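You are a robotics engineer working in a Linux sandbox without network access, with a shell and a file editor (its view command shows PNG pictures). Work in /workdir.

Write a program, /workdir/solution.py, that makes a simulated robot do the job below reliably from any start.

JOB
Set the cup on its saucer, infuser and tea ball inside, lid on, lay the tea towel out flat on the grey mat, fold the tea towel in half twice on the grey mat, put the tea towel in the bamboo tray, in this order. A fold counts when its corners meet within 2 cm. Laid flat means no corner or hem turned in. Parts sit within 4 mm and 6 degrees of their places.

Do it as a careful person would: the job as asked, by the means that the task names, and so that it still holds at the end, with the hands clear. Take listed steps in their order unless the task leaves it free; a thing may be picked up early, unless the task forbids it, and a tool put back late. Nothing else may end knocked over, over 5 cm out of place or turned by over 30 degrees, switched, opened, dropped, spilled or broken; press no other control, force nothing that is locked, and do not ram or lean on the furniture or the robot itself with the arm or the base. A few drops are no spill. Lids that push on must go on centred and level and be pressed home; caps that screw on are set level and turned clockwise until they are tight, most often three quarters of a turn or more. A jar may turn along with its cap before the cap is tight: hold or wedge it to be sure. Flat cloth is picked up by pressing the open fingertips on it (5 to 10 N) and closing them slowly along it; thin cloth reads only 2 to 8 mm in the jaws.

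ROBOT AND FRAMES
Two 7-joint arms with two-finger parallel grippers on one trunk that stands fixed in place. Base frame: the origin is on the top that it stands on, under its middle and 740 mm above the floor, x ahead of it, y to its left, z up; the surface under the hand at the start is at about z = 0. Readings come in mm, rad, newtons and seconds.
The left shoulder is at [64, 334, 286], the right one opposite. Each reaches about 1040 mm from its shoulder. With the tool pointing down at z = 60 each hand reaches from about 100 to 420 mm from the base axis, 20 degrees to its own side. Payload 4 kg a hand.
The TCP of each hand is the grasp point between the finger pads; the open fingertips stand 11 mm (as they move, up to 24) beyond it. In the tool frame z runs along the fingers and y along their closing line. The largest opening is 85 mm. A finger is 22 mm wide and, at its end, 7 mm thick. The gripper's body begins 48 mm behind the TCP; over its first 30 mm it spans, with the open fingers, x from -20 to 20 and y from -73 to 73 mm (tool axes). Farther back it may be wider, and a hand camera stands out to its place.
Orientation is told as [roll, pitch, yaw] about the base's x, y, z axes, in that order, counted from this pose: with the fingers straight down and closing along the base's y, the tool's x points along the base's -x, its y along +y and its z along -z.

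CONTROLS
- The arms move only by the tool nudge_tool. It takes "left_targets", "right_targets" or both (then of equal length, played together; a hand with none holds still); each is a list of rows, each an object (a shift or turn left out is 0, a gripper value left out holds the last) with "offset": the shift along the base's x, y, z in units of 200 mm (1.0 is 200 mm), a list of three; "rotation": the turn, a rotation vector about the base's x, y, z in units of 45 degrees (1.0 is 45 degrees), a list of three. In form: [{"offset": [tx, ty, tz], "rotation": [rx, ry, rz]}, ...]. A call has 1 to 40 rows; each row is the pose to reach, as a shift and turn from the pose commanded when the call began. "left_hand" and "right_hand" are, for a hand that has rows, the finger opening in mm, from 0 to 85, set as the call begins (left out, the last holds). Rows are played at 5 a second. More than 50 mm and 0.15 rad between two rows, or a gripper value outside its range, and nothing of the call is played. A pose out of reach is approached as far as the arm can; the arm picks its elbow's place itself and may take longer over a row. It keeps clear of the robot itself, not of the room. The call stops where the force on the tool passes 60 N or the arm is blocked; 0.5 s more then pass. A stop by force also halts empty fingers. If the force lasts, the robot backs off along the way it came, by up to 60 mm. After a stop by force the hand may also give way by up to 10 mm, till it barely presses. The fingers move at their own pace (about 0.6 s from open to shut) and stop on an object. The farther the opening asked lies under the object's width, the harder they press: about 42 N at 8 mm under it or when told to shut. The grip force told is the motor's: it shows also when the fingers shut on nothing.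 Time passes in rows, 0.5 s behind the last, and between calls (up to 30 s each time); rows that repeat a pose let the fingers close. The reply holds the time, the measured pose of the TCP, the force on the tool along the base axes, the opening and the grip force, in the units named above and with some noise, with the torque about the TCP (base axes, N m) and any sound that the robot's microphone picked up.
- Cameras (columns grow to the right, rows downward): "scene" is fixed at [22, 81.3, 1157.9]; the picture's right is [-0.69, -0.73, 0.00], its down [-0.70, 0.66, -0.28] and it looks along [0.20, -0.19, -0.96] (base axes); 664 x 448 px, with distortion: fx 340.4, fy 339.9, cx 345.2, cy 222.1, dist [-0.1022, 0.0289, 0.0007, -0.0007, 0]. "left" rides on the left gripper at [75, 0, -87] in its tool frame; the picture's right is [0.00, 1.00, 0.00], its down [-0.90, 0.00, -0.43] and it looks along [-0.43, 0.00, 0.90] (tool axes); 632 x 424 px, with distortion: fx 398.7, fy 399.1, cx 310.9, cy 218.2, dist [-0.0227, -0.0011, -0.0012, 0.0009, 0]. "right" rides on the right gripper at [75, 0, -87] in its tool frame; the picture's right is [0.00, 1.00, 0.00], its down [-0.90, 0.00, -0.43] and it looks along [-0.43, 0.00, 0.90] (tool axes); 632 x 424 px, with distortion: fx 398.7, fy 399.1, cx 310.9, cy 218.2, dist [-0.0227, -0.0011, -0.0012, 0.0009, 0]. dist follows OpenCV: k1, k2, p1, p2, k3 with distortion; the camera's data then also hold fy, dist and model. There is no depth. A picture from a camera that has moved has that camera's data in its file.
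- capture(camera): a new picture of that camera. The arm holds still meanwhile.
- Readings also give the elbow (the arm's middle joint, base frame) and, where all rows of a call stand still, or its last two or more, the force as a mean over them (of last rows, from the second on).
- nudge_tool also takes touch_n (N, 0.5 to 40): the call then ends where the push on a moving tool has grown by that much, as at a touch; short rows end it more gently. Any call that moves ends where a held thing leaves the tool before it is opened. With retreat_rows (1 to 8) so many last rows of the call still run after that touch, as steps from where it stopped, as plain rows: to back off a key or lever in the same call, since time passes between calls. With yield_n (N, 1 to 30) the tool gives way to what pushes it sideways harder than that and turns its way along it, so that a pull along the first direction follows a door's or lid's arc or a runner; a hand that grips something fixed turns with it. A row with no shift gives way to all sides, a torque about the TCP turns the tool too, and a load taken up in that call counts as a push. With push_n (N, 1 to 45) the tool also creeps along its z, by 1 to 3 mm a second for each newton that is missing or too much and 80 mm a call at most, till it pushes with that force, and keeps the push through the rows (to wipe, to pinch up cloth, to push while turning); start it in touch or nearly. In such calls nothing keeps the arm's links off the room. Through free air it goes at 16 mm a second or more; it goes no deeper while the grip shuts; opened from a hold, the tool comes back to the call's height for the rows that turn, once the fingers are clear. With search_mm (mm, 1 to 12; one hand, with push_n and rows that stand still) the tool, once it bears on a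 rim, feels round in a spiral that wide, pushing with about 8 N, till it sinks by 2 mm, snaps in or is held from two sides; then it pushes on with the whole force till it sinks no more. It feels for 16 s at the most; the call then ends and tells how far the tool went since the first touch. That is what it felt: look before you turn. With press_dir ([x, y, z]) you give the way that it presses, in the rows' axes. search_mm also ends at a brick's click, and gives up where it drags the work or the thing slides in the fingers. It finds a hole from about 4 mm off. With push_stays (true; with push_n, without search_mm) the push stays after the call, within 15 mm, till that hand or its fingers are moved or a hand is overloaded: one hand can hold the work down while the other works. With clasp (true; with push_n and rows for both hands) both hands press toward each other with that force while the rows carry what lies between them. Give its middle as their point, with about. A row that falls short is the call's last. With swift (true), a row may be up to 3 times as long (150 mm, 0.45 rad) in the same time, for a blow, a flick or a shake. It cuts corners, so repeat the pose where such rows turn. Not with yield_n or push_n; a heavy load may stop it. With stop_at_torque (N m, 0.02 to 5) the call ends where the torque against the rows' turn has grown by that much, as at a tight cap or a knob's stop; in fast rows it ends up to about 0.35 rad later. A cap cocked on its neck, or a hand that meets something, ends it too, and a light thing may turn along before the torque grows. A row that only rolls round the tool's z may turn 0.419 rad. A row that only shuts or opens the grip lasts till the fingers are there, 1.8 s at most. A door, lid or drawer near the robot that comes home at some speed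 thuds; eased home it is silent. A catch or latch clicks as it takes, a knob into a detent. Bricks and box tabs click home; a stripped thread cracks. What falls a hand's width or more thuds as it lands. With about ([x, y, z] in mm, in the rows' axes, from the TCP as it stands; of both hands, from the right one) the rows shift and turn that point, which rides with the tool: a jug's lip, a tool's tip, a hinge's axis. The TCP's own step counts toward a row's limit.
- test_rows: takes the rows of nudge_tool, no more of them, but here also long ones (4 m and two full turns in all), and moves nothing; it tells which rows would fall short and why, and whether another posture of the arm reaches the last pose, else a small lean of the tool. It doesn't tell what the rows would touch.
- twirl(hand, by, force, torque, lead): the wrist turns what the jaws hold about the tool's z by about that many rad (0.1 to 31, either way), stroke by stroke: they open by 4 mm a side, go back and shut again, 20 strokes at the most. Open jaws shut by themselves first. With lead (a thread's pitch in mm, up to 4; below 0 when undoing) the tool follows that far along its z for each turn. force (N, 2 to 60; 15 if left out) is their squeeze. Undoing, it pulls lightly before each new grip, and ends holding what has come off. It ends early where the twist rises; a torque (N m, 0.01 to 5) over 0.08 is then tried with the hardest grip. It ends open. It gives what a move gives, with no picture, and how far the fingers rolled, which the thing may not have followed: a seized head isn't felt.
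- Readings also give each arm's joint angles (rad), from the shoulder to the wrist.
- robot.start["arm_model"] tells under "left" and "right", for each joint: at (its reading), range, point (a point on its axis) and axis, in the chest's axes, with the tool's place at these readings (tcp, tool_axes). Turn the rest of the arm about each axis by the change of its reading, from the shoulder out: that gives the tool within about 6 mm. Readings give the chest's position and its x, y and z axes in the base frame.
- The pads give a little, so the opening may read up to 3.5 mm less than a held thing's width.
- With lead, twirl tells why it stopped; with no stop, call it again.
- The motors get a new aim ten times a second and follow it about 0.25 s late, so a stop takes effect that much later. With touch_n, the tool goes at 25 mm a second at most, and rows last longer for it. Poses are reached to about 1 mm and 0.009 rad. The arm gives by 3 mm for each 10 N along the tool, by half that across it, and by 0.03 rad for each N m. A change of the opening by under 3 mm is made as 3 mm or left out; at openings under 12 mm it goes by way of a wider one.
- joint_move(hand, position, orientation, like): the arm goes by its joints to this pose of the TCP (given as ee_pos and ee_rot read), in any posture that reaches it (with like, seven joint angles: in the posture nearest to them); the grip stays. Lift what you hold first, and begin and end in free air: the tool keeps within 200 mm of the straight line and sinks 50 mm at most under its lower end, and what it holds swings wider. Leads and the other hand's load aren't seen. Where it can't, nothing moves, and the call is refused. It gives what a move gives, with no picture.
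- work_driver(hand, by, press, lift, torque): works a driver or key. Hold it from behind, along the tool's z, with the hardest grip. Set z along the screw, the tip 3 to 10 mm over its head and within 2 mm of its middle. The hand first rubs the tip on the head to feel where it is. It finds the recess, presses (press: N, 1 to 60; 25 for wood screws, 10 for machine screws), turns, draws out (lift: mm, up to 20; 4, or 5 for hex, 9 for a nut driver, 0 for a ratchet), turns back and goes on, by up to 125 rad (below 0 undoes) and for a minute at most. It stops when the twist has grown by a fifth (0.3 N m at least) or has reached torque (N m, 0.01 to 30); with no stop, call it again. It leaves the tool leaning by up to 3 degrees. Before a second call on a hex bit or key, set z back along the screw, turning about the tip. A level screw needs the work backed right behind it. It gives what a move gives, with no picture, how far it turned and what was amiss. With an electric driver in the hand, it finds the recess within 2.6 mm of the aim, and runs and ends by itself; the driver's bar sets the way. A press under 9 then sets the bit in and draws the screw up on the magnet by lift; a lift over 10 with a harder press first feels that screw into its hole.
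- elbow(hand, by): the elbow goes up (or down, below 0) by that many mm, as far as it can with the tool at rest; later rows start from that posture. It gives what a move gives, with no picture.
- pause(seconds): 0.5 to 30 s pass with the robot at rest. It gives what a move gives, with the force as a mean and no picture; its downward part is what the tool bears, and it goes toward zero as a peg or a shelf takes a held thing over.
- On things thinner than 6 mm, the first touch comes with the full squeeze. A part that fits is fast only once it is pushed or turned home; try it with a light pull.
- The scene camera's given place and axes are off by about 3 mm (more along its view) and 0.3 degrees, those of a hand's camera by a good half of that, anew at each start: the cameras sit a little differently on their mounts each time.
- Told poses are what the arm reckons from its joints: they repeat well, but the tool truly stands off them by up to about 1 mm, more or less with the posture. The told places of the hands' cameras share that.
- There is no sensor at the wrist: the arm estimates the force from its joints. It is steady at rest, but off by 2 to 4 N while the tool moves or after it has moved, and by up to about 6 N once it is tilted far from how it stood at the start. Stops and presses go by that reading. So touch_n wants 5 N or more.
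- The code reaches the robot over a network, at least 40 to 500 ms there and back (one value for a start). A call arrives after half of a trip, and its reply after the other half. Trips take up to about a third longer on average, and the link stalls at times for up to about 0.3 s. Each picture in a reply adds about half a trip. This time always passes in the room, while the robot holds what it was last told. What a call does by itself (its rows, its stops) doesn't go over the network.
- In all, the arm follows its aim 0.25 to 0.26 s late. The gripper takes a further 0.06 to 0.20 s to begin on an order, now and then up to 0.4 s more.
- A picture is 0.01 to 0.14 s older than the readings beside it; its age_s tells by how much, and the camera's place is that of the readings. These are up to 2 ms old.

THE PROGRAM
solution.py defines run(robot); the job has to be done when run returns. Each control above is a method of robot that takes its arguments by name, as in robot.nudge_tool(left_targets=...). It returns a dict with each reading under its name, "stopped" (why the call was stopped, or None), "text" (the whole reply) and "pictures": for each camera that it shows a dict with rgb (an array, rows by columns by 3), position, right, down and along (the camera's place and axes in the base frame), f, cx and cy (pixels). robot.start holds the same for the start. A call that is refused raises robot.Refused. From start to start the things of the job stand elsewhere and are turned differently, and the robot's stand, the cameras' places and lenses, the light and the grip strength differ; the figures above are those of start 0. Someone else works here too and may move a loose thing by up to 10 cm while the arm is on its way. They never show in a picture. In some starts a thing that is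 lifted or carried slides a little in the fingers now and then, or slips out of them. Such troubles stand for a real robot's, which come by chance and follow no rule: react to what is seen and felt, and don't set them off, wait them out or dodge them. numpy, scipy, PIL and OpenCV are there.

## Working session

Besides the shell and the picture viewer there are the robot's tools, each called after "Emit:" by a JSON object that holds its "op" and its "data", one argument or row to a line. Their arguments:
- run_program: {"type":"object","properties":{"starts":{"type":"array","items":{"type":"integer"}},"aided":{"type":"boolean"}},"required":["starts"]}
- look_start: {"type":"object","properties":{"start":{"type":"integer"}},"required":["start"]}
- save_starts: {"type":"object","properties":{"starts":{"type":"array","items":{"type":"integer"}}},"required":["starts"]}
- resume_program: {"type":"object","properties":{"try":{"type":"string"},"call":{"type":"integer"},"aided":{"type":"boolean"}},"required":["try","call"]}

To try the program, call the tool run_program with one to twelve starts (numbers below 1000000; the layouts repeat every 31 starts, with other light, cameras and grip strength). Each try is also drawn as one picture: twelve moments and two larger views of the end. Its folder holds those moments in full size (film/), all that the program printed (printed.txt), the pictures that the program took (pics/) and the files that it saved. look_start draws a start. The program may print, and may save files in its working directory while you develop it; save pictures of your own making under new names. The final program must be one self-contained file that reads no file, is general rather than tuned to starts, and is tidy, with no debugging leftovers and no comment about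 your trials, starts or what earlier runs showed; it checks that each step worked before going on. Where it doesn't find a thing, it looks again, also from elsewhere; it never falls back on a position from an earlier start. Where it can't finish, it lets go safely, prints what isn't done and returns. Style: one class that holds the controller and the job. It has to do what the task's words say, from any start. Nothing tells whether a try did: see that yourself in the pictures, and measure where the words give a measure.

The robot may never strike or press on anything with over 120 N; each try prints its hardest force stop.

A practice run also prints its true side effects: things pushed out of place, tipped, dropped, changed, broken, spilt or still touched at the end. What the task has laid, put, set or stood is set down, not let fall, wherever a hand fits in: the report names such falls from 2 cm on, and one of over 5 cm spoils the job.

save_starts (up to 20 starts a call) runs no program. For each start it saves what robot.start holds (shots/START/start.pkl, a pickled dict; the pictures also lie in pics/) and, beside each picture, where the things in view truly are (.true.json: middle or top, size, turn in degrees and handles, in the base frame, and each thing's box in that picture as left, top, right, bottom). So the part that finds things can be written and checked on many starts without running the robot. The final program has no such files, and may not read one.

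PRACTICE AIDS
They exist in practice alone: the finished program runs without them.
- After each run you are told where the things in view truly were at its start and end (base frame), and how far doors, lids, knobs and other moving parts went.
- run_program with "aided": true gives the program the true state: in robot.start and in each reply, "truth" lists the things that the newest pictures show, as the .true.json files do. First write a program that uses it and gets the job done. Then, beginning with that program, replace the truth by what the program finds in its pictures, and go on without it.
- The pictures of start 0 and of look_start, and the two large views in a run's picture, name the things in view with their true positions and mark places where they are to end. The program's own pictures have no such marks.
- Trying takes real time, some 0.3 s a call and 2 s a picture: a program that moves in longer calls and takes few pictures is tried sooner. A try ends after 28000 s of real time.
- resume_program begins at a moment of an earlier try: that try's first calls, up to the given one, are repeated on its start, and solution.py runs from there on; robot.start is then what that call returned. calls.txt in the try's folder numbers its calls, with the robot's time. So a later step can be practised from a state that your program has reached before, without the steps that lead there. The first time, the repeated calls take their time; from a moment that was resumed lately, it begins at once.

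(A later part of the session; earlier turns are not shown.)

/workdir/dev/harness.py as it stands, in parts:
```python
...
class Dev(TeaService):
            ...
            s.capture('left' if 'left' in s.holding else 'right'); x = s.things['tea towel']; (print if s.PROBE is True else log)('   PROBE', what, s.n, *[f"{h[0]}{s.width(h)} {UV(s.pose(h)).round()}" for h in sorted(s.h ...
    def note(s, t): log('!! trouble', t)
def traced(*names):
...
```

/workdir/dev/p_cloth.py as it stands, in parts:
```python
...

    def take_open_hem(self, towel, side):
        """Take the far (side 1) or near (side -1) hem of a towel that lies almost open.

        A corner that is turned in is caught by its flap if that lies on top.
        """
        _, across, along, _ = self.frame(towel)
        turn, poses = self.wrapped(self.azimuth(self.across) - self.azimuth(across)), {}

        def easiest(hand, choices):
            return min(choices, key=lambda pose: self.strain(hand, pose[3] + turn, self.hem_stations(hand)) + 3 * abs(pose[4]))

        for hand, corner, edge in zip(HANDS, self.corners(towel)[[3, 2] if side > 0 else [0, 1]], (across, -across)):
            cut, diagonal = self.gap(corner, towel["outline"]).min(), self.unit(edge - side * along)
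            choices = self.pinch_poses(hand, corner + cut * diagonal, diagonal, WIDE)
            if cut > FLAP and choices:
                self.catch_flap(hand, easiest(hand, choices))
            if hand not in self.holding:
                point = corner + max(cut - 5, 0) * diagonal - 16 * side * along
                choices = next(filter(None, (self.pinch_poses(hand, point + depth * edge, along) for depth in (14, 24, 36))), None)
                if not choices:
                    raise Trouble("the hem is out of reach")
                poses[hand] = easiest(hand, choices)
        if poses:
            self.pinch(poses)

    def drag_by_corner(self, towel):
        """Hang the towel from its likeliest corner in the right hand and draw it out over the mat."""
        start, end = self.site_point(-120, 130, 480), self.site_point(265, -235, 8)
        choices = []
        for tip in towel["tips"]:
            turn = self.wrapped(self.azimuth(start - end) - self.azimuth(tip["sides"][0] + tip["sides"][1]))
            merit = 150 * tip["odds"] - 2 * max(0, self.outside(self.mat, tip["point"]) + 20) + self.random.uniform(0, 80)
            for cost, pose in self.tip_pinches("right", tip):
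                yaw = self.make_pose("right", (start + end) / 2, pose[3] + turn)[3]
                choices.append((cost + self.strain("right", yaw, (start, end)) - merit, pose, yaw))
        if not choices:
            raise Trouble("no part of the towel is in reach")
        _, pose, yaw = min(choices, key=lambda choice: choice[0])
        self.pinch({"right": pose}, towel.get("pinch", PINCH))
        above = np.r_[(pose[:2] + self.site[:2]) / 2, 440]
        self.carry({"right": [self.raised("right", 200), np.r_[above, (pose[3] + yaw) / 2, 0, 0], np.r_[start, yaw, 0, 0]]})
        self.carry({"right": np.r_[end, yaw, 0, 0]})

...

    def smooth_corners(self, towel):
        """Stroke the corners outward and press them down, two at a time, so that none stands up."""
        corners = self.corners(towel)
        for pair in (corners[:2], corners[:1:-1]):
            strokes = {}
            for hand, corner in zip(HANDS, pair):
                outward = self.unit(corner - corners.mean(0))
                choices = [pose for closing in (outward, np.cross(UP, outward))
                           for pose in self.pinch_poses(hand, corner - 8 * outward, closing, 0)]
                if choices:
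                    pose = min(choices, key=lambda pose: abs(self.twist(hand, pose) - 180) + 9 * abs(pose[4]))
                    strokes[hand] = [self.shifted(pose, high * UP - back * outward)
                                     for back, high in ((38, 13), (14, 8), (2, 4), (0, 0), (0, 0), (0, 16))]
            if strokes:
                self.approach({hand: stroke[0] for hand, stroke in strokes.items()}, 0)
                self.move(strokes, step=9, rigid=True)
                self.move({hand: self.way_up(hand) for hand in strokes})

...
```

```bash
cd /workdir/runs; ls 138_start148 | grep -v '^v' ; for f in 138_start148/*.txt 138_start148/*.json; do echo "--- $f"; [ -f $f ] && tail -c 1200 $f; done 2>/dev/null | cut -c1-600 | tail -60; for d in 138_start*; do echo -n "$d "; grep -E "PROBE slant|TRUE fold_once" $d/log.txt | tr '\n' ' ' | cut -c1-230; echo; done
```

```text
calls.txt
film
film.png
log.txt
pics
printed.txt
solution.py
128 314.1 s nudge_tool
129 319.1 s nudge_tool
130 319.5 s capture
131 322.2 s nudge_tool
132 326.3 s nudge_tool
133 329.5 s joint_move
134 330.9 s nudge_tool
135 333.2 s nudge_tool
136 334.4 s nudge_tool
137 337.9 s nudge_tool
138 339.6 s nudge_tool
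139 342.0 s nudge_tool
140 342.4 s capture
141 345.1 s nudge_tool
142 345.5 s capture
143 350.2 s nudge_tool
144 356.6 s joint_move
145 361.0 s nudge_tool
146 363.9 s nudge_tool
147 365.8 s nudge_tool
148 367.7 s nudge_tool
149 368.0 s capture
150 372.3 s nudge_tool
151 374.5 s nudge_tool
152 376.3 s nudge_tool
153 377.6 s nudge_tool
154 378.8 s nudge_tool
155 380.6 s nudge_tool
156 381.0 s capture
157 389.2 s nudge_tool
158 389.6 s capture
159 393.7 s nudge_tool
160 394.1 s capture
161 395.7 s nudge_tool
162 397.0 s nudge_tool
163 398.2 s nudge_tool
164 401.3 s nudge_tool
165 407.5 s joint_move
166 408.8 s nudge_tool
167 412.3 s nudge_tool
168 412.6 s capture
--- 138_start148/log.txt
0.25 40.0
   PROBE over 160 l4.0 [554. 194.  22.] r3.2 [689. 193.  12.] [[520, 301, 5], [521, 319, 5], [526, 321, 5], [530, 314, 11]]
#161 t=395.7  R[689.4 193.1  11.8] tw314 [ 0. 25.] w22.3 F[ 0 -2  1] E[ 588. -122.  559.]
#162 t=397.0  R[687.5 166.8  66.5] tw316 [ 0. 25.] w22.0 F[ 0 -2  0] E[ 559. -155.  595.]
#163 t=398.2  L[553.7 193.4  22.3] tw273 [-0. 38.] w15.8 F[-1  1  3]
#164 t=401.3  L[543.8 194.4 182.2] tw273 [-0. 26.] w15.8 F[-2 -1  1]
#165 t=407.5 joint_move L[145.1 463.2 240. ] tw180 [-0.  0.] w15.8 F[ 1  0 -2] [0.271, 0.227, 0.002, 1.742, -0.003, 1.171, 0.005]
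#166 t=408.8  L[145.  463.2 239.9] tw180 [-0.  0.] w15.8 F[ 1  0 -1] R[687.7 167.1 160.4] tw316 [ 0. 25.] w22.0 F[ 0 -2  0] E[ 506. -170.  637.]
#167 t=412.3  L[145.  463.2 240. ] tw180 [-0.  0.] w85.0 F[ 1  0 -2] R[616.8 239.1 240.4] tw219 [-12.   0.] w85.3 F[ 0 -1  0] E[418. -56. 658.]
#168 cap right [[522, 320, 5], [527, 323, 5], [530, 315, 11], [521, 302, 5]] 0.26 25.0
   seen 13 whole True area 0.233 [([697, 327], 0.63)]
   fold size [174.5 153. ] fill 0.941 at [613.4 251.4   0. ] az -43.3
   TRUE lay_in_tray spread 22 [[-4, -3, 2, 5], [13, -5, -8, 0], [5, 5, 5, 11]] 0.26 25.0
!! GOOD
DONE 412.3
real 2036
--- 138_start148/printed.txt
--- 138_start148/*.json
138_start125    PROBE slant 6.0    TRUE fold_once spread 38 [[1, 13], [-2, 35], [4, 5]] 0.49 21.0    PROBE slant 1.1    TRUE fold_once spread 9 [[-6, -8], [4, -1], [2, 2]] 0.52 12.0 

138_start129    PROBE slant 0.8    TRUE fold_once spread 9 [[1, 1], [-1, 3], [9, 2]] 0.5 10.0 

138_start131    PROBE slant 4.5    TRUE fold_once spread 12 [[8, 5], [0, 1], [9, 10]] 0.5 12.0 

138_start134    PROBE slant 0.5    TRUE fold_once spread 6 [[-4, -6], [2, 1], [5, 2]] 0.51 12.0 

138_start148    PROBE slant 1.2    TRUE fold_once spread 7 [[7, 1], [1, 1], [-1, 1]] 0.5 9.0 

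138_start154 
138_start157 
138_start164    PROBE slant 2.4    TRUE fold_once spread 8 [[7, 4], [1, 0], [3, 1]] 0.53 9.0 

138_start170    PROBE slant 4.5    TRUE fold_once spread 9 [[8, 1], [-2, 3], [3, 3]] 0.51 12.0 

138_start175    PROBE slant 0.4    TRUE fold_once spread 5 [[-4, -4], [0, 3], [3, 0]] 0.52 10.0 

138_start180    PROBE slant 4.6    TRUE fold_once spread 23 [[5, 2], [4, 22], [3, 5]] 0.5 25.0    PROBE slant 3.2    TRUE fold_once spread 13 [[9, 12], [4, 1], [5, 4]] 0.5 17.0 

138_start183    PROBE slant 2.6    TRUE fold_once spread 8 [[8, 4], [1, 3], [3, 1]] 0.5 13.0 
```

```bash
cd /workdir/runs; for d in 138_start*; do echo "== $d"; grep -E "^>> (drag|take_open|lay_for|lay_by|smooth|fold_once|fold_again|lay_in|catch)|trouble|DONE|<< pull|FLAT\?" $d/log.txt | sed -e 's/>> //' -e 's/drag_by_corner/D/' -e 's/take_open_hem/T/' -e 's/lay_for_next_corner.*/N/' -e 's/lay_by_hem.*/H/' -e 's/smooth_corners/S/' -e 's/<< pull_taut \([0-9]*\).*/\1/' -e 's/   FLAT? \([A-Za-z]*\).*/flat=\1/' -e 's/!! trouble /!/' -e 's/catch_flap.*/cf/' | tr '\n' ' '; echo; done
```

```text
== 138_start125
D 419 N 256 H S flat=True fold_once fold_again !the corners do not meet D 438 N 326 N 233 H 255 H S flat=True fold_once fold_again !the corners do not meet D 309 N !no second corner is in reach !time DONE 567.9 
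== 138_start129
D 438 N 258 H 264 H S flat=True fold_once fold_again lay_in_tray !the corners do not meet D 467 N 248 H 251 H T 1 cf 263 H !time DONE 502.7 
== 138_start131
D 467 N 254 H S flat=True fold_once fold_again lay_in_tray !the corners do not meet D 462 N 319 N !no second corner is in reach D 454 N 331 N 288 H !time DONE 594.9 
== 138_start134
D 464 N 267 H T 1 273 H S flat=True fold_once fold_again lay_in_tray !the corners do not meet D !the towel is not in the fingers D 191 H D 450 N 243 H 270 H !time DONE 502.2 
== 138_start148
D 409 N 253 H 211 H 260 H S flat=True fold_once fold_again lay_in_tray DONE 412.3 
== 138_start154
D 456 N 320 N 234 H 229 H D 441 N 314 N 228 H 272 H S flat=False T 1 !the towel is not in the fingers T 1 cf 269 H S flat=False T -1 270 H D 449 N 309 N !no second corner is in reach !time DONE 602.1 
== 138_start157
D 424 N 303 N !no second corner is in reach D !the towel is not in the fingers D 299 H 254 H D 458 N 330 N 230 H 266 H S flat=False T 1 cf !stopped in row 3 (right hand): the force on the tool passed its limit at 60 N (the readings are from after the stop); the commanded pose is now the measured one S flat=False T 1 cf 268 H D 431 N 303 N !fell short !time DONE 595.5 
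== 138_start164
D 440 N 260 H 243 H T 1 cf 274 H T 1 273 H S flat=True fold_once fold_again !the corners do not meet D !the towel is not in the fingers D !fell short D 309 N !no second corner is in reach !time DONE 501.4 
== 138_start170
D !the towel is not in the fingers D 385 N 256 H S flat=True fold_once fold_again lay_in_tray !the corners do not meet D 393 N 336 N !no second corner is in reach !the towel is not in the fingers D !the towel is not in the fingers !time DONE 525.4 
== 138_start175
D 399 N 258 H S flat=False T 1 268 H S flat=True fold_once fold_again !the corners do not meet D !no second corner is in reach D !the towel is not in the fingers D 214 H D 446 N 277 H D !no second corner is in reach !time DONE 519.5 
== 138_start180
D 462 N 260 H S flat=True fold_once fold_again !the corners do not meet D !the towel is not in the fingers D 410 N 322 N !no second corner is in reach 258 H 275 H T 1 283 H S flat=True fold_once fold_again lay_in_tray DONE 702.2 
== 138_start183
D 387 N 271 H S flat=True fold_once fold_again !the corners do not meet D !stopped in row 3 (right hand): the held thing left the tool; the commanded pose is now the measured one D 366 N !fell short D 338 N !no second corner is in reach D 434 N 324 N 219 H !time DONE 547.2 
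```

```bash
cd /workdir/runs; awk '/the corners do not meet/{p=1} p' 138_start175/log.txt | cut -c1-210 | grep -v "^   seen" | head -75; grep site 138_start175/log.txt
```

```text
!! trouble the corners do not meet
>> best_hem_hold
>> drag_by_corner
>> pinch 33
#128 t=280.3  L[145.  464.  240.2] tw180 [-0. -0.] w85.2 F[0 1 0]
#129 t=287.3  R[316.5 227.8 149.8] tw328 [ 0. -0.] w33.5 F[ 0 -1 -1] E[486.  -8. 601.]
#130 t=290.7 joint_move R[317.4 227.7 150.2] tw328 [-0. -0.] w33.5 F[0 1 0] E[323. -24. 669.] [0.543, 0.428, -0.199, 1.785, 0.106, 0.944, 2.482]
#131 t=291.9  R[315.1 228.3  11.6] tw328 [ 0. -0.] w33.5 F[1 1 1] E[331.  66. 614.]
#132 t=293.3  R[315.9 228.3   3.5] tw328 [0. 0.] w33.5 F[1 0 3] E[335.  71. 609.] stopped in row 4 (right hand): the force on the tool changed by as much as was asked; the 
#133 t=299.0  R[316.1 229.1   4.2] tw328 [0. 0.] w7.2 F[ 0 -1  9] E[336.  70. 610.]
#134 t=305.4  R[254.4 259.9 477. ] tw134 [-4. -4.] w2.8 F[2 0 0] E[262. -67. 688.]
#135 t=309.2  R[ 640.4 -105.     7.2] tw213 [ 0. -0.] w2.8 F[0 2 4] E[502. -77. 622.]
>> second_corner left
#136 t=312.8  L[331.5  67.3 438.5] tw247 [-21.   3.] w85.2 F[ 1 -1 -1]
#137 cap left [[602, -21, 16], [636, -111, 2], [646, -117, 1], [639, -90, 2]] 0.24 63.0
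!! trouble no second corner is in reach
#138 t=314.2  R[ 640.3 -104.5    7.4] tw213 [0. 0.] w36.8 F[0 1 1] E[501. -76. 622.]
#139 t=315.2  R[ 640.  -104.2   67.7] tw213 [-0.  0.] w36.8 F[1 1 0] E[452. -84. 653.]
#140 t=317.2  R[725.  -31.3 299.9] tw180 [ 0. -0.] w36.8 F[0 2 1] E[416. -69. 664.]
#141 t=319.0  L[313.2 135.4 440.2] tw196 [-20.   0.] w85.2 F[0 1 1] R[725.4 -32.7 299.5] tw180 [ 0. -0.] w85.2 F[0 1 1] E[416. -69. 664.]
#142 cap left [[599, -19, 15], [635, -112, 5], [641, -124, 1], [631, -82, 2]] 0.25 53.0
>> search_towel 2.0
#143 t=322.5  L[145.1 462.6 240.3] tw180 [ 0. -0.] w85.2 F[0 1 1] R[725.1 -31.5 300.3] tw180 [-0.  0.] w85.2 F[0 1 0] E[413. -69. 665.]
#144 cap scene [[599, -19, 15], [635, -112, 5], [641, -124, 1], [631, -82, 2]] 0.25 53.0
#145 t=324.9  L[144.8 463.4 239. ] tw180 [ 0. -0.] w85.2 F[-1  1  1] R[578.  -45.6 398.1] tw200 [-12.   0.] w85.2 F[2 0 0] E[ 251. -241.  703.]
#146 cap right [[599, -19, 15], [635, -112, 5], [641, -124, 1], [631, -82, 2]] 0.25 53.0
>> best_hem_hold
>> drag_by_corner
>> pinch 37.0
#147 t=329.3  R[636.9  38.1 150.1] tw329 [-0. -0.] w37.2 F[0 2 1] E[402. -63. 666.]
#148 t=331.2  R[636.8  38.5  11.9] tw329 [-0.  0.] w37.2 F[ 1 -1  1] E[490. -36. 613.]
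#149 t=332.7  R[637.3  39.    1.4] tw329 [-0. -0.] w37.2 F[1 0 3] E[497. -32. 607.] stopped in row 5 (right hand): the force on the tool changed by as much as was asked; the 
#150 t=334.3  R[635.9  39.5   2.3] tw328 [0. 1.] w0.0 F[2 0 8] E[496. -35. 609.]
!! trouble the towel is not in the fingers
#151 t=335.9  R[635.6  39.6   2.1] tw328 [0. 0.] w36.8 F[2 0 2] E[496. -35. 608.]
#152 t=336.8  R[635.2  38.1  59.9] tw329 [0. 0.] w36.8 F[0 0 0] E[462. -57. 639.]
#153 t=342.2  R[725.  -31.1 300. ] tw180 [-0. -0.] w36.8 F[ 1 -1 -1] E[412. -46. 657.]
#154 t=344.6  L[313.3 135.3 439.3] tw196 [-20.  -0.] w85.2 F[-1 -1  0] R[725.  -32.2 299.8] tw180 [-0.  0.] w85.2 F[ 1 -1  0] E[412. -46. 657.]
#155 cap left [[602, -17, 16], [641, -107, 4], [648, -119, 1], [632, -78, 3]] 0.25 46.0
>> search_towel 2.0
#156 t=348.1  L[145.8 462.9 240.9] tw180 [-0.  0.] w85.2 F[0 0 1] R[725.  -32.2 299.7] tw180 [-0.  0.] w85.2 F[1 0 0] E[412. -46. 657.]
#157 cap scene [[602, -17, 16], [641, -107, 4], [648, -119, 1], [632, -78, 3]] 0.25 46.0
#158 t=350.5  L[144.5 463.4 239.9] tw180 [-0. -0.] w85.2 F[0 0 2] R[582.  -42.8 398.2] tw199 [-12.  -0.] w85.2 F[ 0  0 -1] E[ 261. -247.  703.]
#159 cap right [[602, -17, 16], [641, -107, 4], [648, -119, 1], [632, -78, 3]] 0.25 46.0
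>> best_hem_hold
>> drag_by_corner
>> pinch 37.0
#160 t=353.6  R[496.8  10.3 150.2] tw106 [-0.  0.] w37.2 F[0 0 1] E[ 312. -124.  700.]
#161 t=354.9  R[497.2   9.2  12. ] tw106 [-0.  0.] w37.2 F[-1  0  1] E[408. -18. 646.]
#162 t=356.4  R[497.8  10.5   0.4] tw106 [-0. -0.] w37.2 F[0 0 2] E[421. -13. 638.] stopped in row 5 (right hand): the force on the tool changed by as much as was asked; the 
#163 t=358.3  R[499.1  10.4   1.4] tw106 [-0. -0.] w4.8 F[1 0 6] E[419. -11. 638.]
#164 t=364.5  R[253.9 260.4 476.9] tw224 [-4.  4.] w4.0 F[2 0 1] E[267. -63. 687.]
#165 t=368.3  R[ 641.  -105.1    7.5] tw303 [ 0. -0.] w4.0 F[0 2 1] E[503. -86. 624.]
>> second_corner left
#166 t=371.1  L[331.6  66.1 438. ] tw247 [-21.   3.] w85.2 F[-2  1 -1]
#167 cap left [[499, 19, 2], [541, 35, 14], [512, 44, 1], [542, 23, 3]] 0.2 41.0
>> pinch
#168 t=374.0  L[527.4  35.4 157.2] tw291 [34.  3.] w36.8 F[0 0 2]
#169 t=375.2  L[527.7  35.9  19.6] tw292 [33. -0.] w36.8 F[1 0 4]
#170 t=376.7  L[526.3  35.8   7.4] tw292 [33. -0.] w36.8 F[0 1 4] stopped in row 5 (left hand): the force on the tool changed by as much as was asked; the c
#171 t=378.1  L[526.7  35.6   7.9] tw292 [33.  0.] w2.0 F[2 1 7]
>> stretch_and_lay
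#172 t=382.7  L[287.5 278.2 377. ] tw324 [-0.  0.] w2.0 F[0 1 1] R[463.7 279.5 380.4] tw299 [ 0. -0.] w3.5 F[0 1 1] E[344.  -5. 657.]
>> pull_taut
#173 t=384.6  L[268.  278.1 377.5] tw324 [0. 0.] w2.0 F[ 1 -1  2] R[482.5 280.2 379.8] tw301 [0. 0.] w3.5 F[ 0  2 -2] E[354.  -2. 653.] stopped in row 7 (left hand): the force on the tool changed by as much as 
<< pull_taut 214.49775519293124
>> lay_by_hem 214.49775519293124
#174 t=390.4  L[271.8  -7.8  20.4] tw338 [-0. -0.] w2.0 F[ 0 -1  1] R[478.2  -8.6  20.7] tw325 [ 0. -0.] w4.0 F[ 0  1 -1] E[420. -59. 659.]
#175 t=391.4  L[271.3  -7.8  20. ] tw338 [-0. -0.] w36.8 F[0 0 1] R[478.2  -8.5  20.6] tw325 [ 0. -0.] w36.8 F[ 1  0 -1] E[420. -59. 659.]
#176 t=392.8  L[271.2 -60.2   9.8] tw338 [-0. -0.] w36.8 F[0 0 2] R[478.5 -60.6  10.3] tw334 [-3. -1.] w36.8 F[ 0  0 -1] E[455. -88. 653.]
#177 t=394.9  L[268.6  28.6 160.1] tw330 [-0. -0.] w36.8 F[0 1 0] R[478.1 -60.8 159.3] tw334 [-3. -2.] w36.8 F[ 2  0 -2] E[ 305. -182.  706.]
#178 t=399.9  L[313.2 134.9 439.2] tw195 [-20.   0.] w85.2 F[-1  0  0] R[725.1 -31.8 300.2] tw180 [0. 0.] w84.8 F[0 0 0] E[421. -98. 670.]
#179 cap left [[460, 117, 10], [303, -47, 1], [392, 125, 3], [436, 96, 2]] 0.28 43.0
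>> best_hem_hold
>> drag_by_corner
site [375.2 130.6   0. ] az -45.0 mat [371.2  56.6   0. ] tray [673.5 199.8   0. ] 41.0
```

View /workdir/runs/138_start175/film.png

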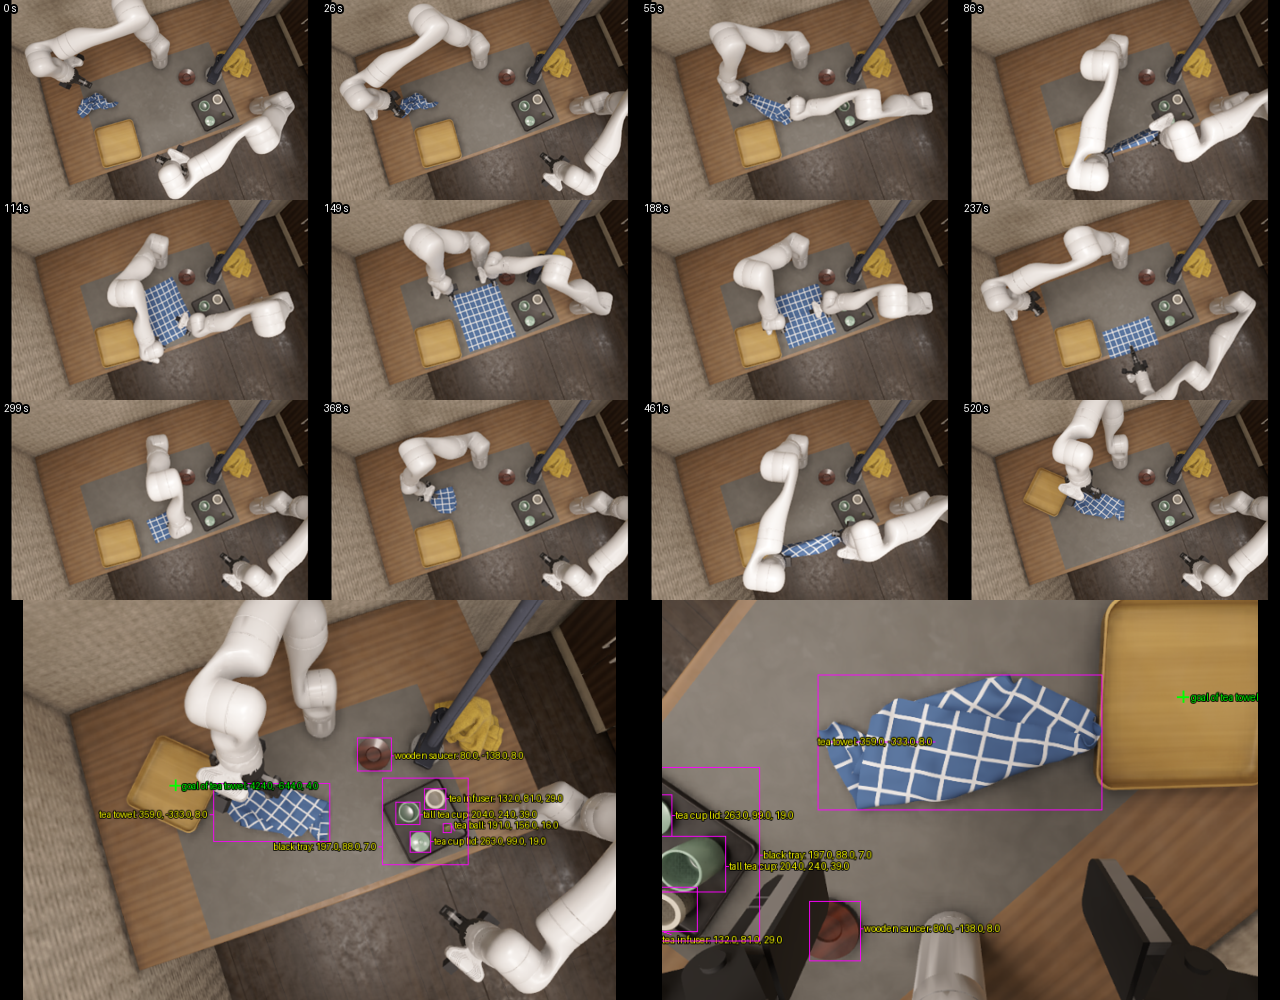

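```bash
cd /workdir/runs; grep -B12 -A8 "passed its limit" 138_start157/log.txt | cut -c1-230 | head -50; grep site 138_start157/log.txt; sed -n 252,284p ../dev/p_cloth.py
```

```text
#180 t=402.8  L[267.3 269.1 162.6] tw221 [-0. -0.] w0.0 F[-1  1  0] R[493.  276.1 163.9] tw167 [0. 0.] w0.0 F[1 0 0] E[381.  19. 635.]
#181 t=404.7  L[267.3 271.8  25. ] tw220 [-0. -0.] w0.0 F[0 1 1] R[491.8 278.7  25. ] tw167 [0. 0.] w0.0 F[1 0 0] E[406.  77. 583.]
#182 t=408.2  L[241.9 299.8  16.3] tw216 [ 0. -0.] w0.0 F[ 0  0 -1] R[516.1 307.1  15.5] tw168 [-0.  0.] w0.0 F[ 1  0 -1] E[420.  93. 561.]
#183 t=409.6  L[240.4 299.6 159.4] tw216 [0. 0.] w0.0 F[ 0  0 -1] R[516.1 306.8 159.8] tw168 [-1.  0.] w0.0 F[0 1 0] E[395.  40. 616.]
#184 t=412.0  L[320.3 133.3 439.4] tw196 [-20.   0.] w84.8 F[1 1 1] R[724.4 -32.8 300.5] tw180 [ 0. -0.] w84.8 F[ 0  1 -1] E[ 427. -120.  672.]
#185 cap left [[532, -35, 13], [240, -44, 13], [226, 308, 10], [512, 307, 1]] 0.96 15.0
   seen 27 whole True area 0.959 [([535, -40], 0.79), ([225, 313], 0.51), ([239, -49], 0.81)]
   FLAT? False 0.96 [297. 355. 289. 353.] [0. 6.] az -43 gaps [ 2.  1. 12.  3.] 2/13 5/13 11/1 -4/10
>> take_open_hem 1
>> catch_flap right
#186 t=415.7  L[145.7 463.7 240.7] tw180 [-0. -0.] w84.8 F[0 1 1]
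#187 t=419.5  R[514.6 305.3 151.4] tw253 [9. 0.] w61.9 F[1 0 1] E[417.  55. 596.]
#188 t=420.9  R[515.  304.2  21.2] tw253 [ 9. -0.] w61.9 F[0 0 2] E[436.  99. 546.] stops so far: 1, the hardest at 60 N stopped in row 3 (right hand): the force on the tool passed its limit at 60 N (the reading
!! trouble stopped in row 3 (right hand): the force on the tool passed its limit at 60 N (the readings are from after the stop); the commanded pose is now the measured one
#189 t=422.9  L[144.8 464.2 240.6] tw180 [-0. -0.] w84.8 F[0 0 0] R[515.3 304.5 158.2] tw253 [ 9. -0.] w61.9 F[0 1 0] E[417.  53. 598.] stops so far: 1, the hardest at 60 N
#190 t=426.7  L[319.5 132.9 439.1] tw196 [-20.  -0.] w84.8 F[0 3 0] R[725.  -31.9 300.2] tw180 [ 0. -0.] w85.1 F[0 1 0] E[ 427. -122.  672.] stops so far: 1, the hardest at 60 N
#191 cap left [[532, -35, 13], [240, -44, 13], [226, 308, 10], [512, 307, 1]] 0.96 15.0
   seen 28 whole True area 0.957 [([534, -40], 0.79), ([224, 312], 0.5), ([238, -50], 0.79)]
   near? True 0.96 [296. 354. 289. 353.] [-1.  5.] az -43 gaps [ 2.  1. 12.  2.] 3/13 4/13 9/1 -3/10
>> smooth_corners
#192 t=429.5  L[264.3  -8.3 163.5] tw263 [-0.  0.] w0.0 F[0 1 0] R[501.1  -6.6 163.2] tw182 [-0.  0.] w0.0 F[1 2 0] E[ 320. -160.  703.] stops so far: 1, the hardest at 60 N
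#193 t=430.7  L[265.1  -8.7  25.6] tw263 [-0.  0.] w0.0 F[0 1 0] R[501.7  -6.7  24.7] tw182 [ 0. -0.] w0.0 F[1 0 0] E[431. -71. 658.] stops so far: 1, the hardest at 60 N
site [381.5 128.8   0. ] az -45.0 mat [369.5  54.8   0. ] tray [664.7 208.6   0. ] 46.0
                choices += [(300 * doubt - farness / 4 + a + b, {"left": left, "right": right})
                            for a, left in options[0] for b, right in options[1]
                            if self.between_hands((left, right), PINCH) > 40]
        return min(choices, key=lambda choice: choice[0])[1] if choices else None

    def take_open_hem(self, towel, side):
        """Take the far (side 1) or near (side -1) hem of a towel that lies almost open.

        A corner that is turned in is caught by its flap if that lies on top.
        """
        _, across, along, _ = self.frame(towel)
        turn, poses = self.wrapped(self.azimuth(self.across) - self.azimuth(across)), {}

        def easiest(hand, choices):
            return min(choices, key=lambda pose: self.strain(hand, pose[3] + turn, self.hem_stations(hand)) + 3 * abs(pose[4]))

        for hand, corner, edge in zip(HANDS, self.corners(towel)[[3, 2] if side > 0 else [0, 1]], (across, -across)):
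            cut, diagonal = self.gap(corner, towel["outline"]).min(), self.unit(edge - side * along)
            choices = self.pinch_poses(hand, corner + cut * diagonal, diagonal, WIDE)
            if cut > FLAP and choices:
                self.catch_flap(hand, easiest(hand, choices))
            if hand not in self.holding:
                point = corner + max(cut - 5, 0) * diagonal - 16 * side * along
                choices = next(filter(None, (self.pinch_poses(hand, point + depth * edge, along) for depth in (14, 24, 36))), None)
                if not choices:
                    raise Trouble("the hem is out of reach")
                poses[hand] = easiest(hand, choices)
        if poses:
            self.pinch(poses)

    def drag_by_corner(self, towel):
        """Hang the towel from its likeliest corner in the right hand and draw it out over the mat."""
        start, end = self.site_point(-120, 130, 480), self.site_point(265, -235, 8)
```

```bash
cd /workdir/runs; awk '/t=46[0-9]/{p=1} p' 138_start175/log.txt | cut -c1-250 | head -50; for d in 138_start125 138_start131 138_start154 138_start157 138_start164 138_start170 138_start180 138_start183; do echo == $d; grep -B7 "no second corner" $d/log.txt | grep -E "cap right|seen|^#.* L\[.*R\[" | cut -c1-200; done
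```

```text
#206 t=461.1  L[236.1 280.9 379.9] tw240 [-0.  0.] w2.0 F[ 2 -2  1] R[513.6 279.8 376.8] tw102 [0. 0.] w3.5 F[-1  2 -1] E[388.   0. 644.] stopped in row 5 (left hand): the force on the tool changed by as much as was asked; the c
<< pull_taut 277.4651322689126
>> lay_by_hem 277.4651322689126
#207 t=466.1  L[239.2 -10.   19.3] tw275 [ 0. -0.] w2.0 F[0 0 3] R[510.4  -9.8  19.9] tw128 [-0. -1.] w3.5 F[0 0 2] E[445. -78. 654.]
#208 t=467.3  L[239.3  -9.7  20.5] tw275 [ 0. -0.] w36.8 F[-1  0  3] R[510.1 -10.   20.6] tw128 [-0. -0.] w36.8 F[0 0 2] E[445. -78. 655.]
#209 t=468.6  L[240.6 -61.8   9.9] tw279 [ 0. -0.] w36.8 F[-1  1 -1] R[509.9 -62.   10.2] tw137 [-0. -1.] w36.8 F[0 1 0] E[ 465. -105.  652.]
#210 t=470.8  L[217.8  21.1 159.1] tw273 [ 0. -0.] w36.8 F[1 1 1] R[510.1 -61.7 160.5] tw137 [-0. -0.] w36.8 F[ 1  1 -1] E[ 308. -184.  705.]
#211 t=473.2  L[312.9 136.3 440.2] tw195 [-20.   0.] w85.2 F[-2  0 -1] R[725.6 -31.9 299.9] tw180 [-0.  0.] w85.2 F[0 1 0] E[ 440. -157.  672.]
#212 cap left [[222, -28, 20], [473, 8, 3], [567, 158, 58], [528, -13, 5]] 0.34 58.0
   seen 23 whole False area 0.325 [([563, -35], 0.37), ([553, 172], 0.38)]
>> search_towel 2.0
#213 t=476.7  L[145.4 462.1 240.7] tw180 [-0.  0.] w85.2 F[0 1 0] R[724.3 -31.5 299.7] tw180 [-0. -0.] w85.2 F[0 0 0] E[ 439. -158.  673.]
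#214 cap scene [[222, -28, 20], [473, 8, 3], [567, 158, 58], [528, -13, 5]] 0.34 58.0
   seen 24 whole True area 0.307 [([553, -38], 0.36)]
#215 t=479.7  L[145.  463.9 239.4] tw180 [-0.  0.] w85.2 F[-1  1  0] R[425.8  18.4 398. ] tw171 [-12.   0.] w85.2 F[1 0 0] E[ 152. -247.  684.]
#216 cap right [[222, -28, 20], [473, 8, 3], [567, 158, 58], [528, -13, 5]] 0.34 58.0
   seen 25 whole False area 0.310 []
#217 t=482.4  L[144.  463.1 240. ] tw180 [ 0. -0.] w85.2 F[-1  2  0] R[420.6  22.6 398.5] tw124 [-12.  -0.] w85.2 F[ 2 -1 -1] E[ 147. -214.  686.]
#218 cap right [[222, -28, 20], [473, 8, 3], [567, 158, 58], [528, -13, 5]] 0.34 58.0
   seen 26 whole True area 0.314 [([557, -34], 0.36)]
>> best_hem_hold
>> drag_by_corner
>> pinch 37.0
#219 t=486.8  R[558.  158.5 154. ] tw249 [24. -0.] w37.2 F[1 0 0] E[504.  -9. 589.]
#220 t=490.2 joint_move R[557.6 158.3 154.1] tw249 [24. -0.] w37.2 F[-1 -2 -1] E[351.  49. 623.] [0.504, 0.639, 0.255, 1.501, 0.213, 1.255, 0.934]
#221 t=491.4  R[558.7 157.8  16.3] tw249 [24.  0.] w37.2 F[ 0 -1 -2] E[368. 114. 560.]
#222 t=492.8  R[558.4 157.9   7.1] tw249 [24.  0.] w37.2 F[1 0 1] E[372. 117. 556.] stopped in row 4 (right hand): the force on the tool changed by as much as was asked; the 
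#223 t=498.6  R[559.5 158.2   8.4] tw248 [24.  1.] w7.2 F[ 0 -2  4] E[368. 116. 559.]
#224 t=502.6  R[252.6 260.5 478.4] tw135 [-4. -5.] w4.8 F[ 0 -2 -2] E[257. -67. 687.]
#225 t=506.4  R[ 642.  -105.8    8.3] tw214 [0. 1.] w6.5 F[0 0 3] E[497. -62. 619.]
>> second_corner left
#226 t=507.4  L[183.2 380.7 281.8] tw197 [-4.  0.] w85.2 F[-1  1 -1] stopped in row 3 (right hand): the held thing left the tool; the commanded pose is now the
#227 cap left [[377, 162, 10], [457, 105, 3], [646, -99, 44], [520, 20, 5]] 0.43 44.0
!! trouble no second corner is in reach
#228 t=508.6  R[ 641.8 -105.6    8.9] tw214 [0. 1.] w37.2 F[ 0  1 -1] E[496. -61. 620.]
#229 t=509.6  R[ 641.6 -104.8   69. ] tw213 [-0.  1.] w37.2 F[0 0 0] E[447. -69. 651.]
#230 t=511.3  R[724.7 -31.5 299.7] tw180 [0. 0.] w37.2 F[1 0 0] E[414. -57. 660.]
#231 t=513.3  L[313.3 134.5 440.3] tw196 [-20.   0.] w85.2 F[0 2 1] R[724.8 -31.9 299.7] tw180 [-0. -0.] w85.2 F[1 0 0] E[413. -58. 661.]
#232 cap left [[378, 161, 10], [457, 105, 3], [639, -83, 41], [520, 21, 5]] 0.43 41.0
   seen 28 whole False area 0.322 []
>> search_towel 2.0
#233 t=516.8  L[146.2 463.6 240.8] tw180 [-0.  0.] w85.2 F[-2  1  1] R[725.  -31.8 299.9] tw180 [-0. -0.] w85.2 F[1 0 0] E[411. -59. 662.]
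#234 cap scene [[378, 161, 10], [457, 105, 3], [639, -83, 41], [520, 21, 5]] 0.43 41.0
   seen 29 whole True area 0.383 [([618, -126], 0.41)]
#235 t=519.5  L[144.2 463.5 239.2] tw180 [ 0. -0.] w85.2 F[1 1 2] R[488.   11.6 398.9] tw181 [-12.   0.] w85.2 F[1 0 0] E[ 260. -290.  694.]
#236 cap right [[378, 161, 10], [457, 105, 3], [639, -83, 41], [520, 21, 5]] 0.43 41.0
   seen 30 whole True area 0.392 [([623, -125], 0.36)]
!! trouble time
DONE 519.5
real 2607
== 138_start125
#249 cap right [[407, 69, 5], [525, -155, 8], [513, -179, 1], [390, 65, 10]] 0.33 32.0
   seen 23 whole False area 0.324 []
== 138_start131
#185 cap right [[249, 8, 10], [301, 166, 2], [626, 53, 2], [519, -177, 8]] 0.78 39.0
   seen 20 whole False area 0.692 [([299, 164], 0.75)]
== 138_start154
#229 cap right [[613, -52, 1], [489, -168, 32], [243, 16, 8], [467, -75, 5]] 0.35 32.0
   seen 20 whole False area 0.262 [([248, 18], 0.46)]
== 138_start157
#45 cap right [[262, 19, 8], [486, -68, 9], [636, 45, 7], [520, -187, 22]] 0.4 27.0
   seen 5 whole False area 0.356 [([294, -55], 0.49)]
== 138_start164
#201 cap right [[536, 86, 32], [584, -130, 1], [494, -39, 2], [244, 9, 2]] 0.56 35.0
   seen 21 whole False area 0.514 [([548, 75], 0.44)]
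== 138_start170
#192 cap right [[268, -5, 1], [334, 117, 1], [610, 59, 1], [536, -202, 15]] 0.64 32.0
   seen 20 whole False area 0.590 [([610, 63], 0.56), ([332, 116], 0.48)]
== 138_start180
#146 cap right [[269, 9, 3], [241, 103, 3], [573, 65, 2], [492, -195, 20]] 0.64 30.0
   seen 13 whole False area 0.570 [([573, 67], 0.88)]
== 138_start183
#171 cap right [[259, -1, 7], [510, 63, 11], [475, -86, 2], [539, -33, 1]] 0.4 33.0
   seen 15 whole False area 0.371 [([568, -32], 0.43)]
```

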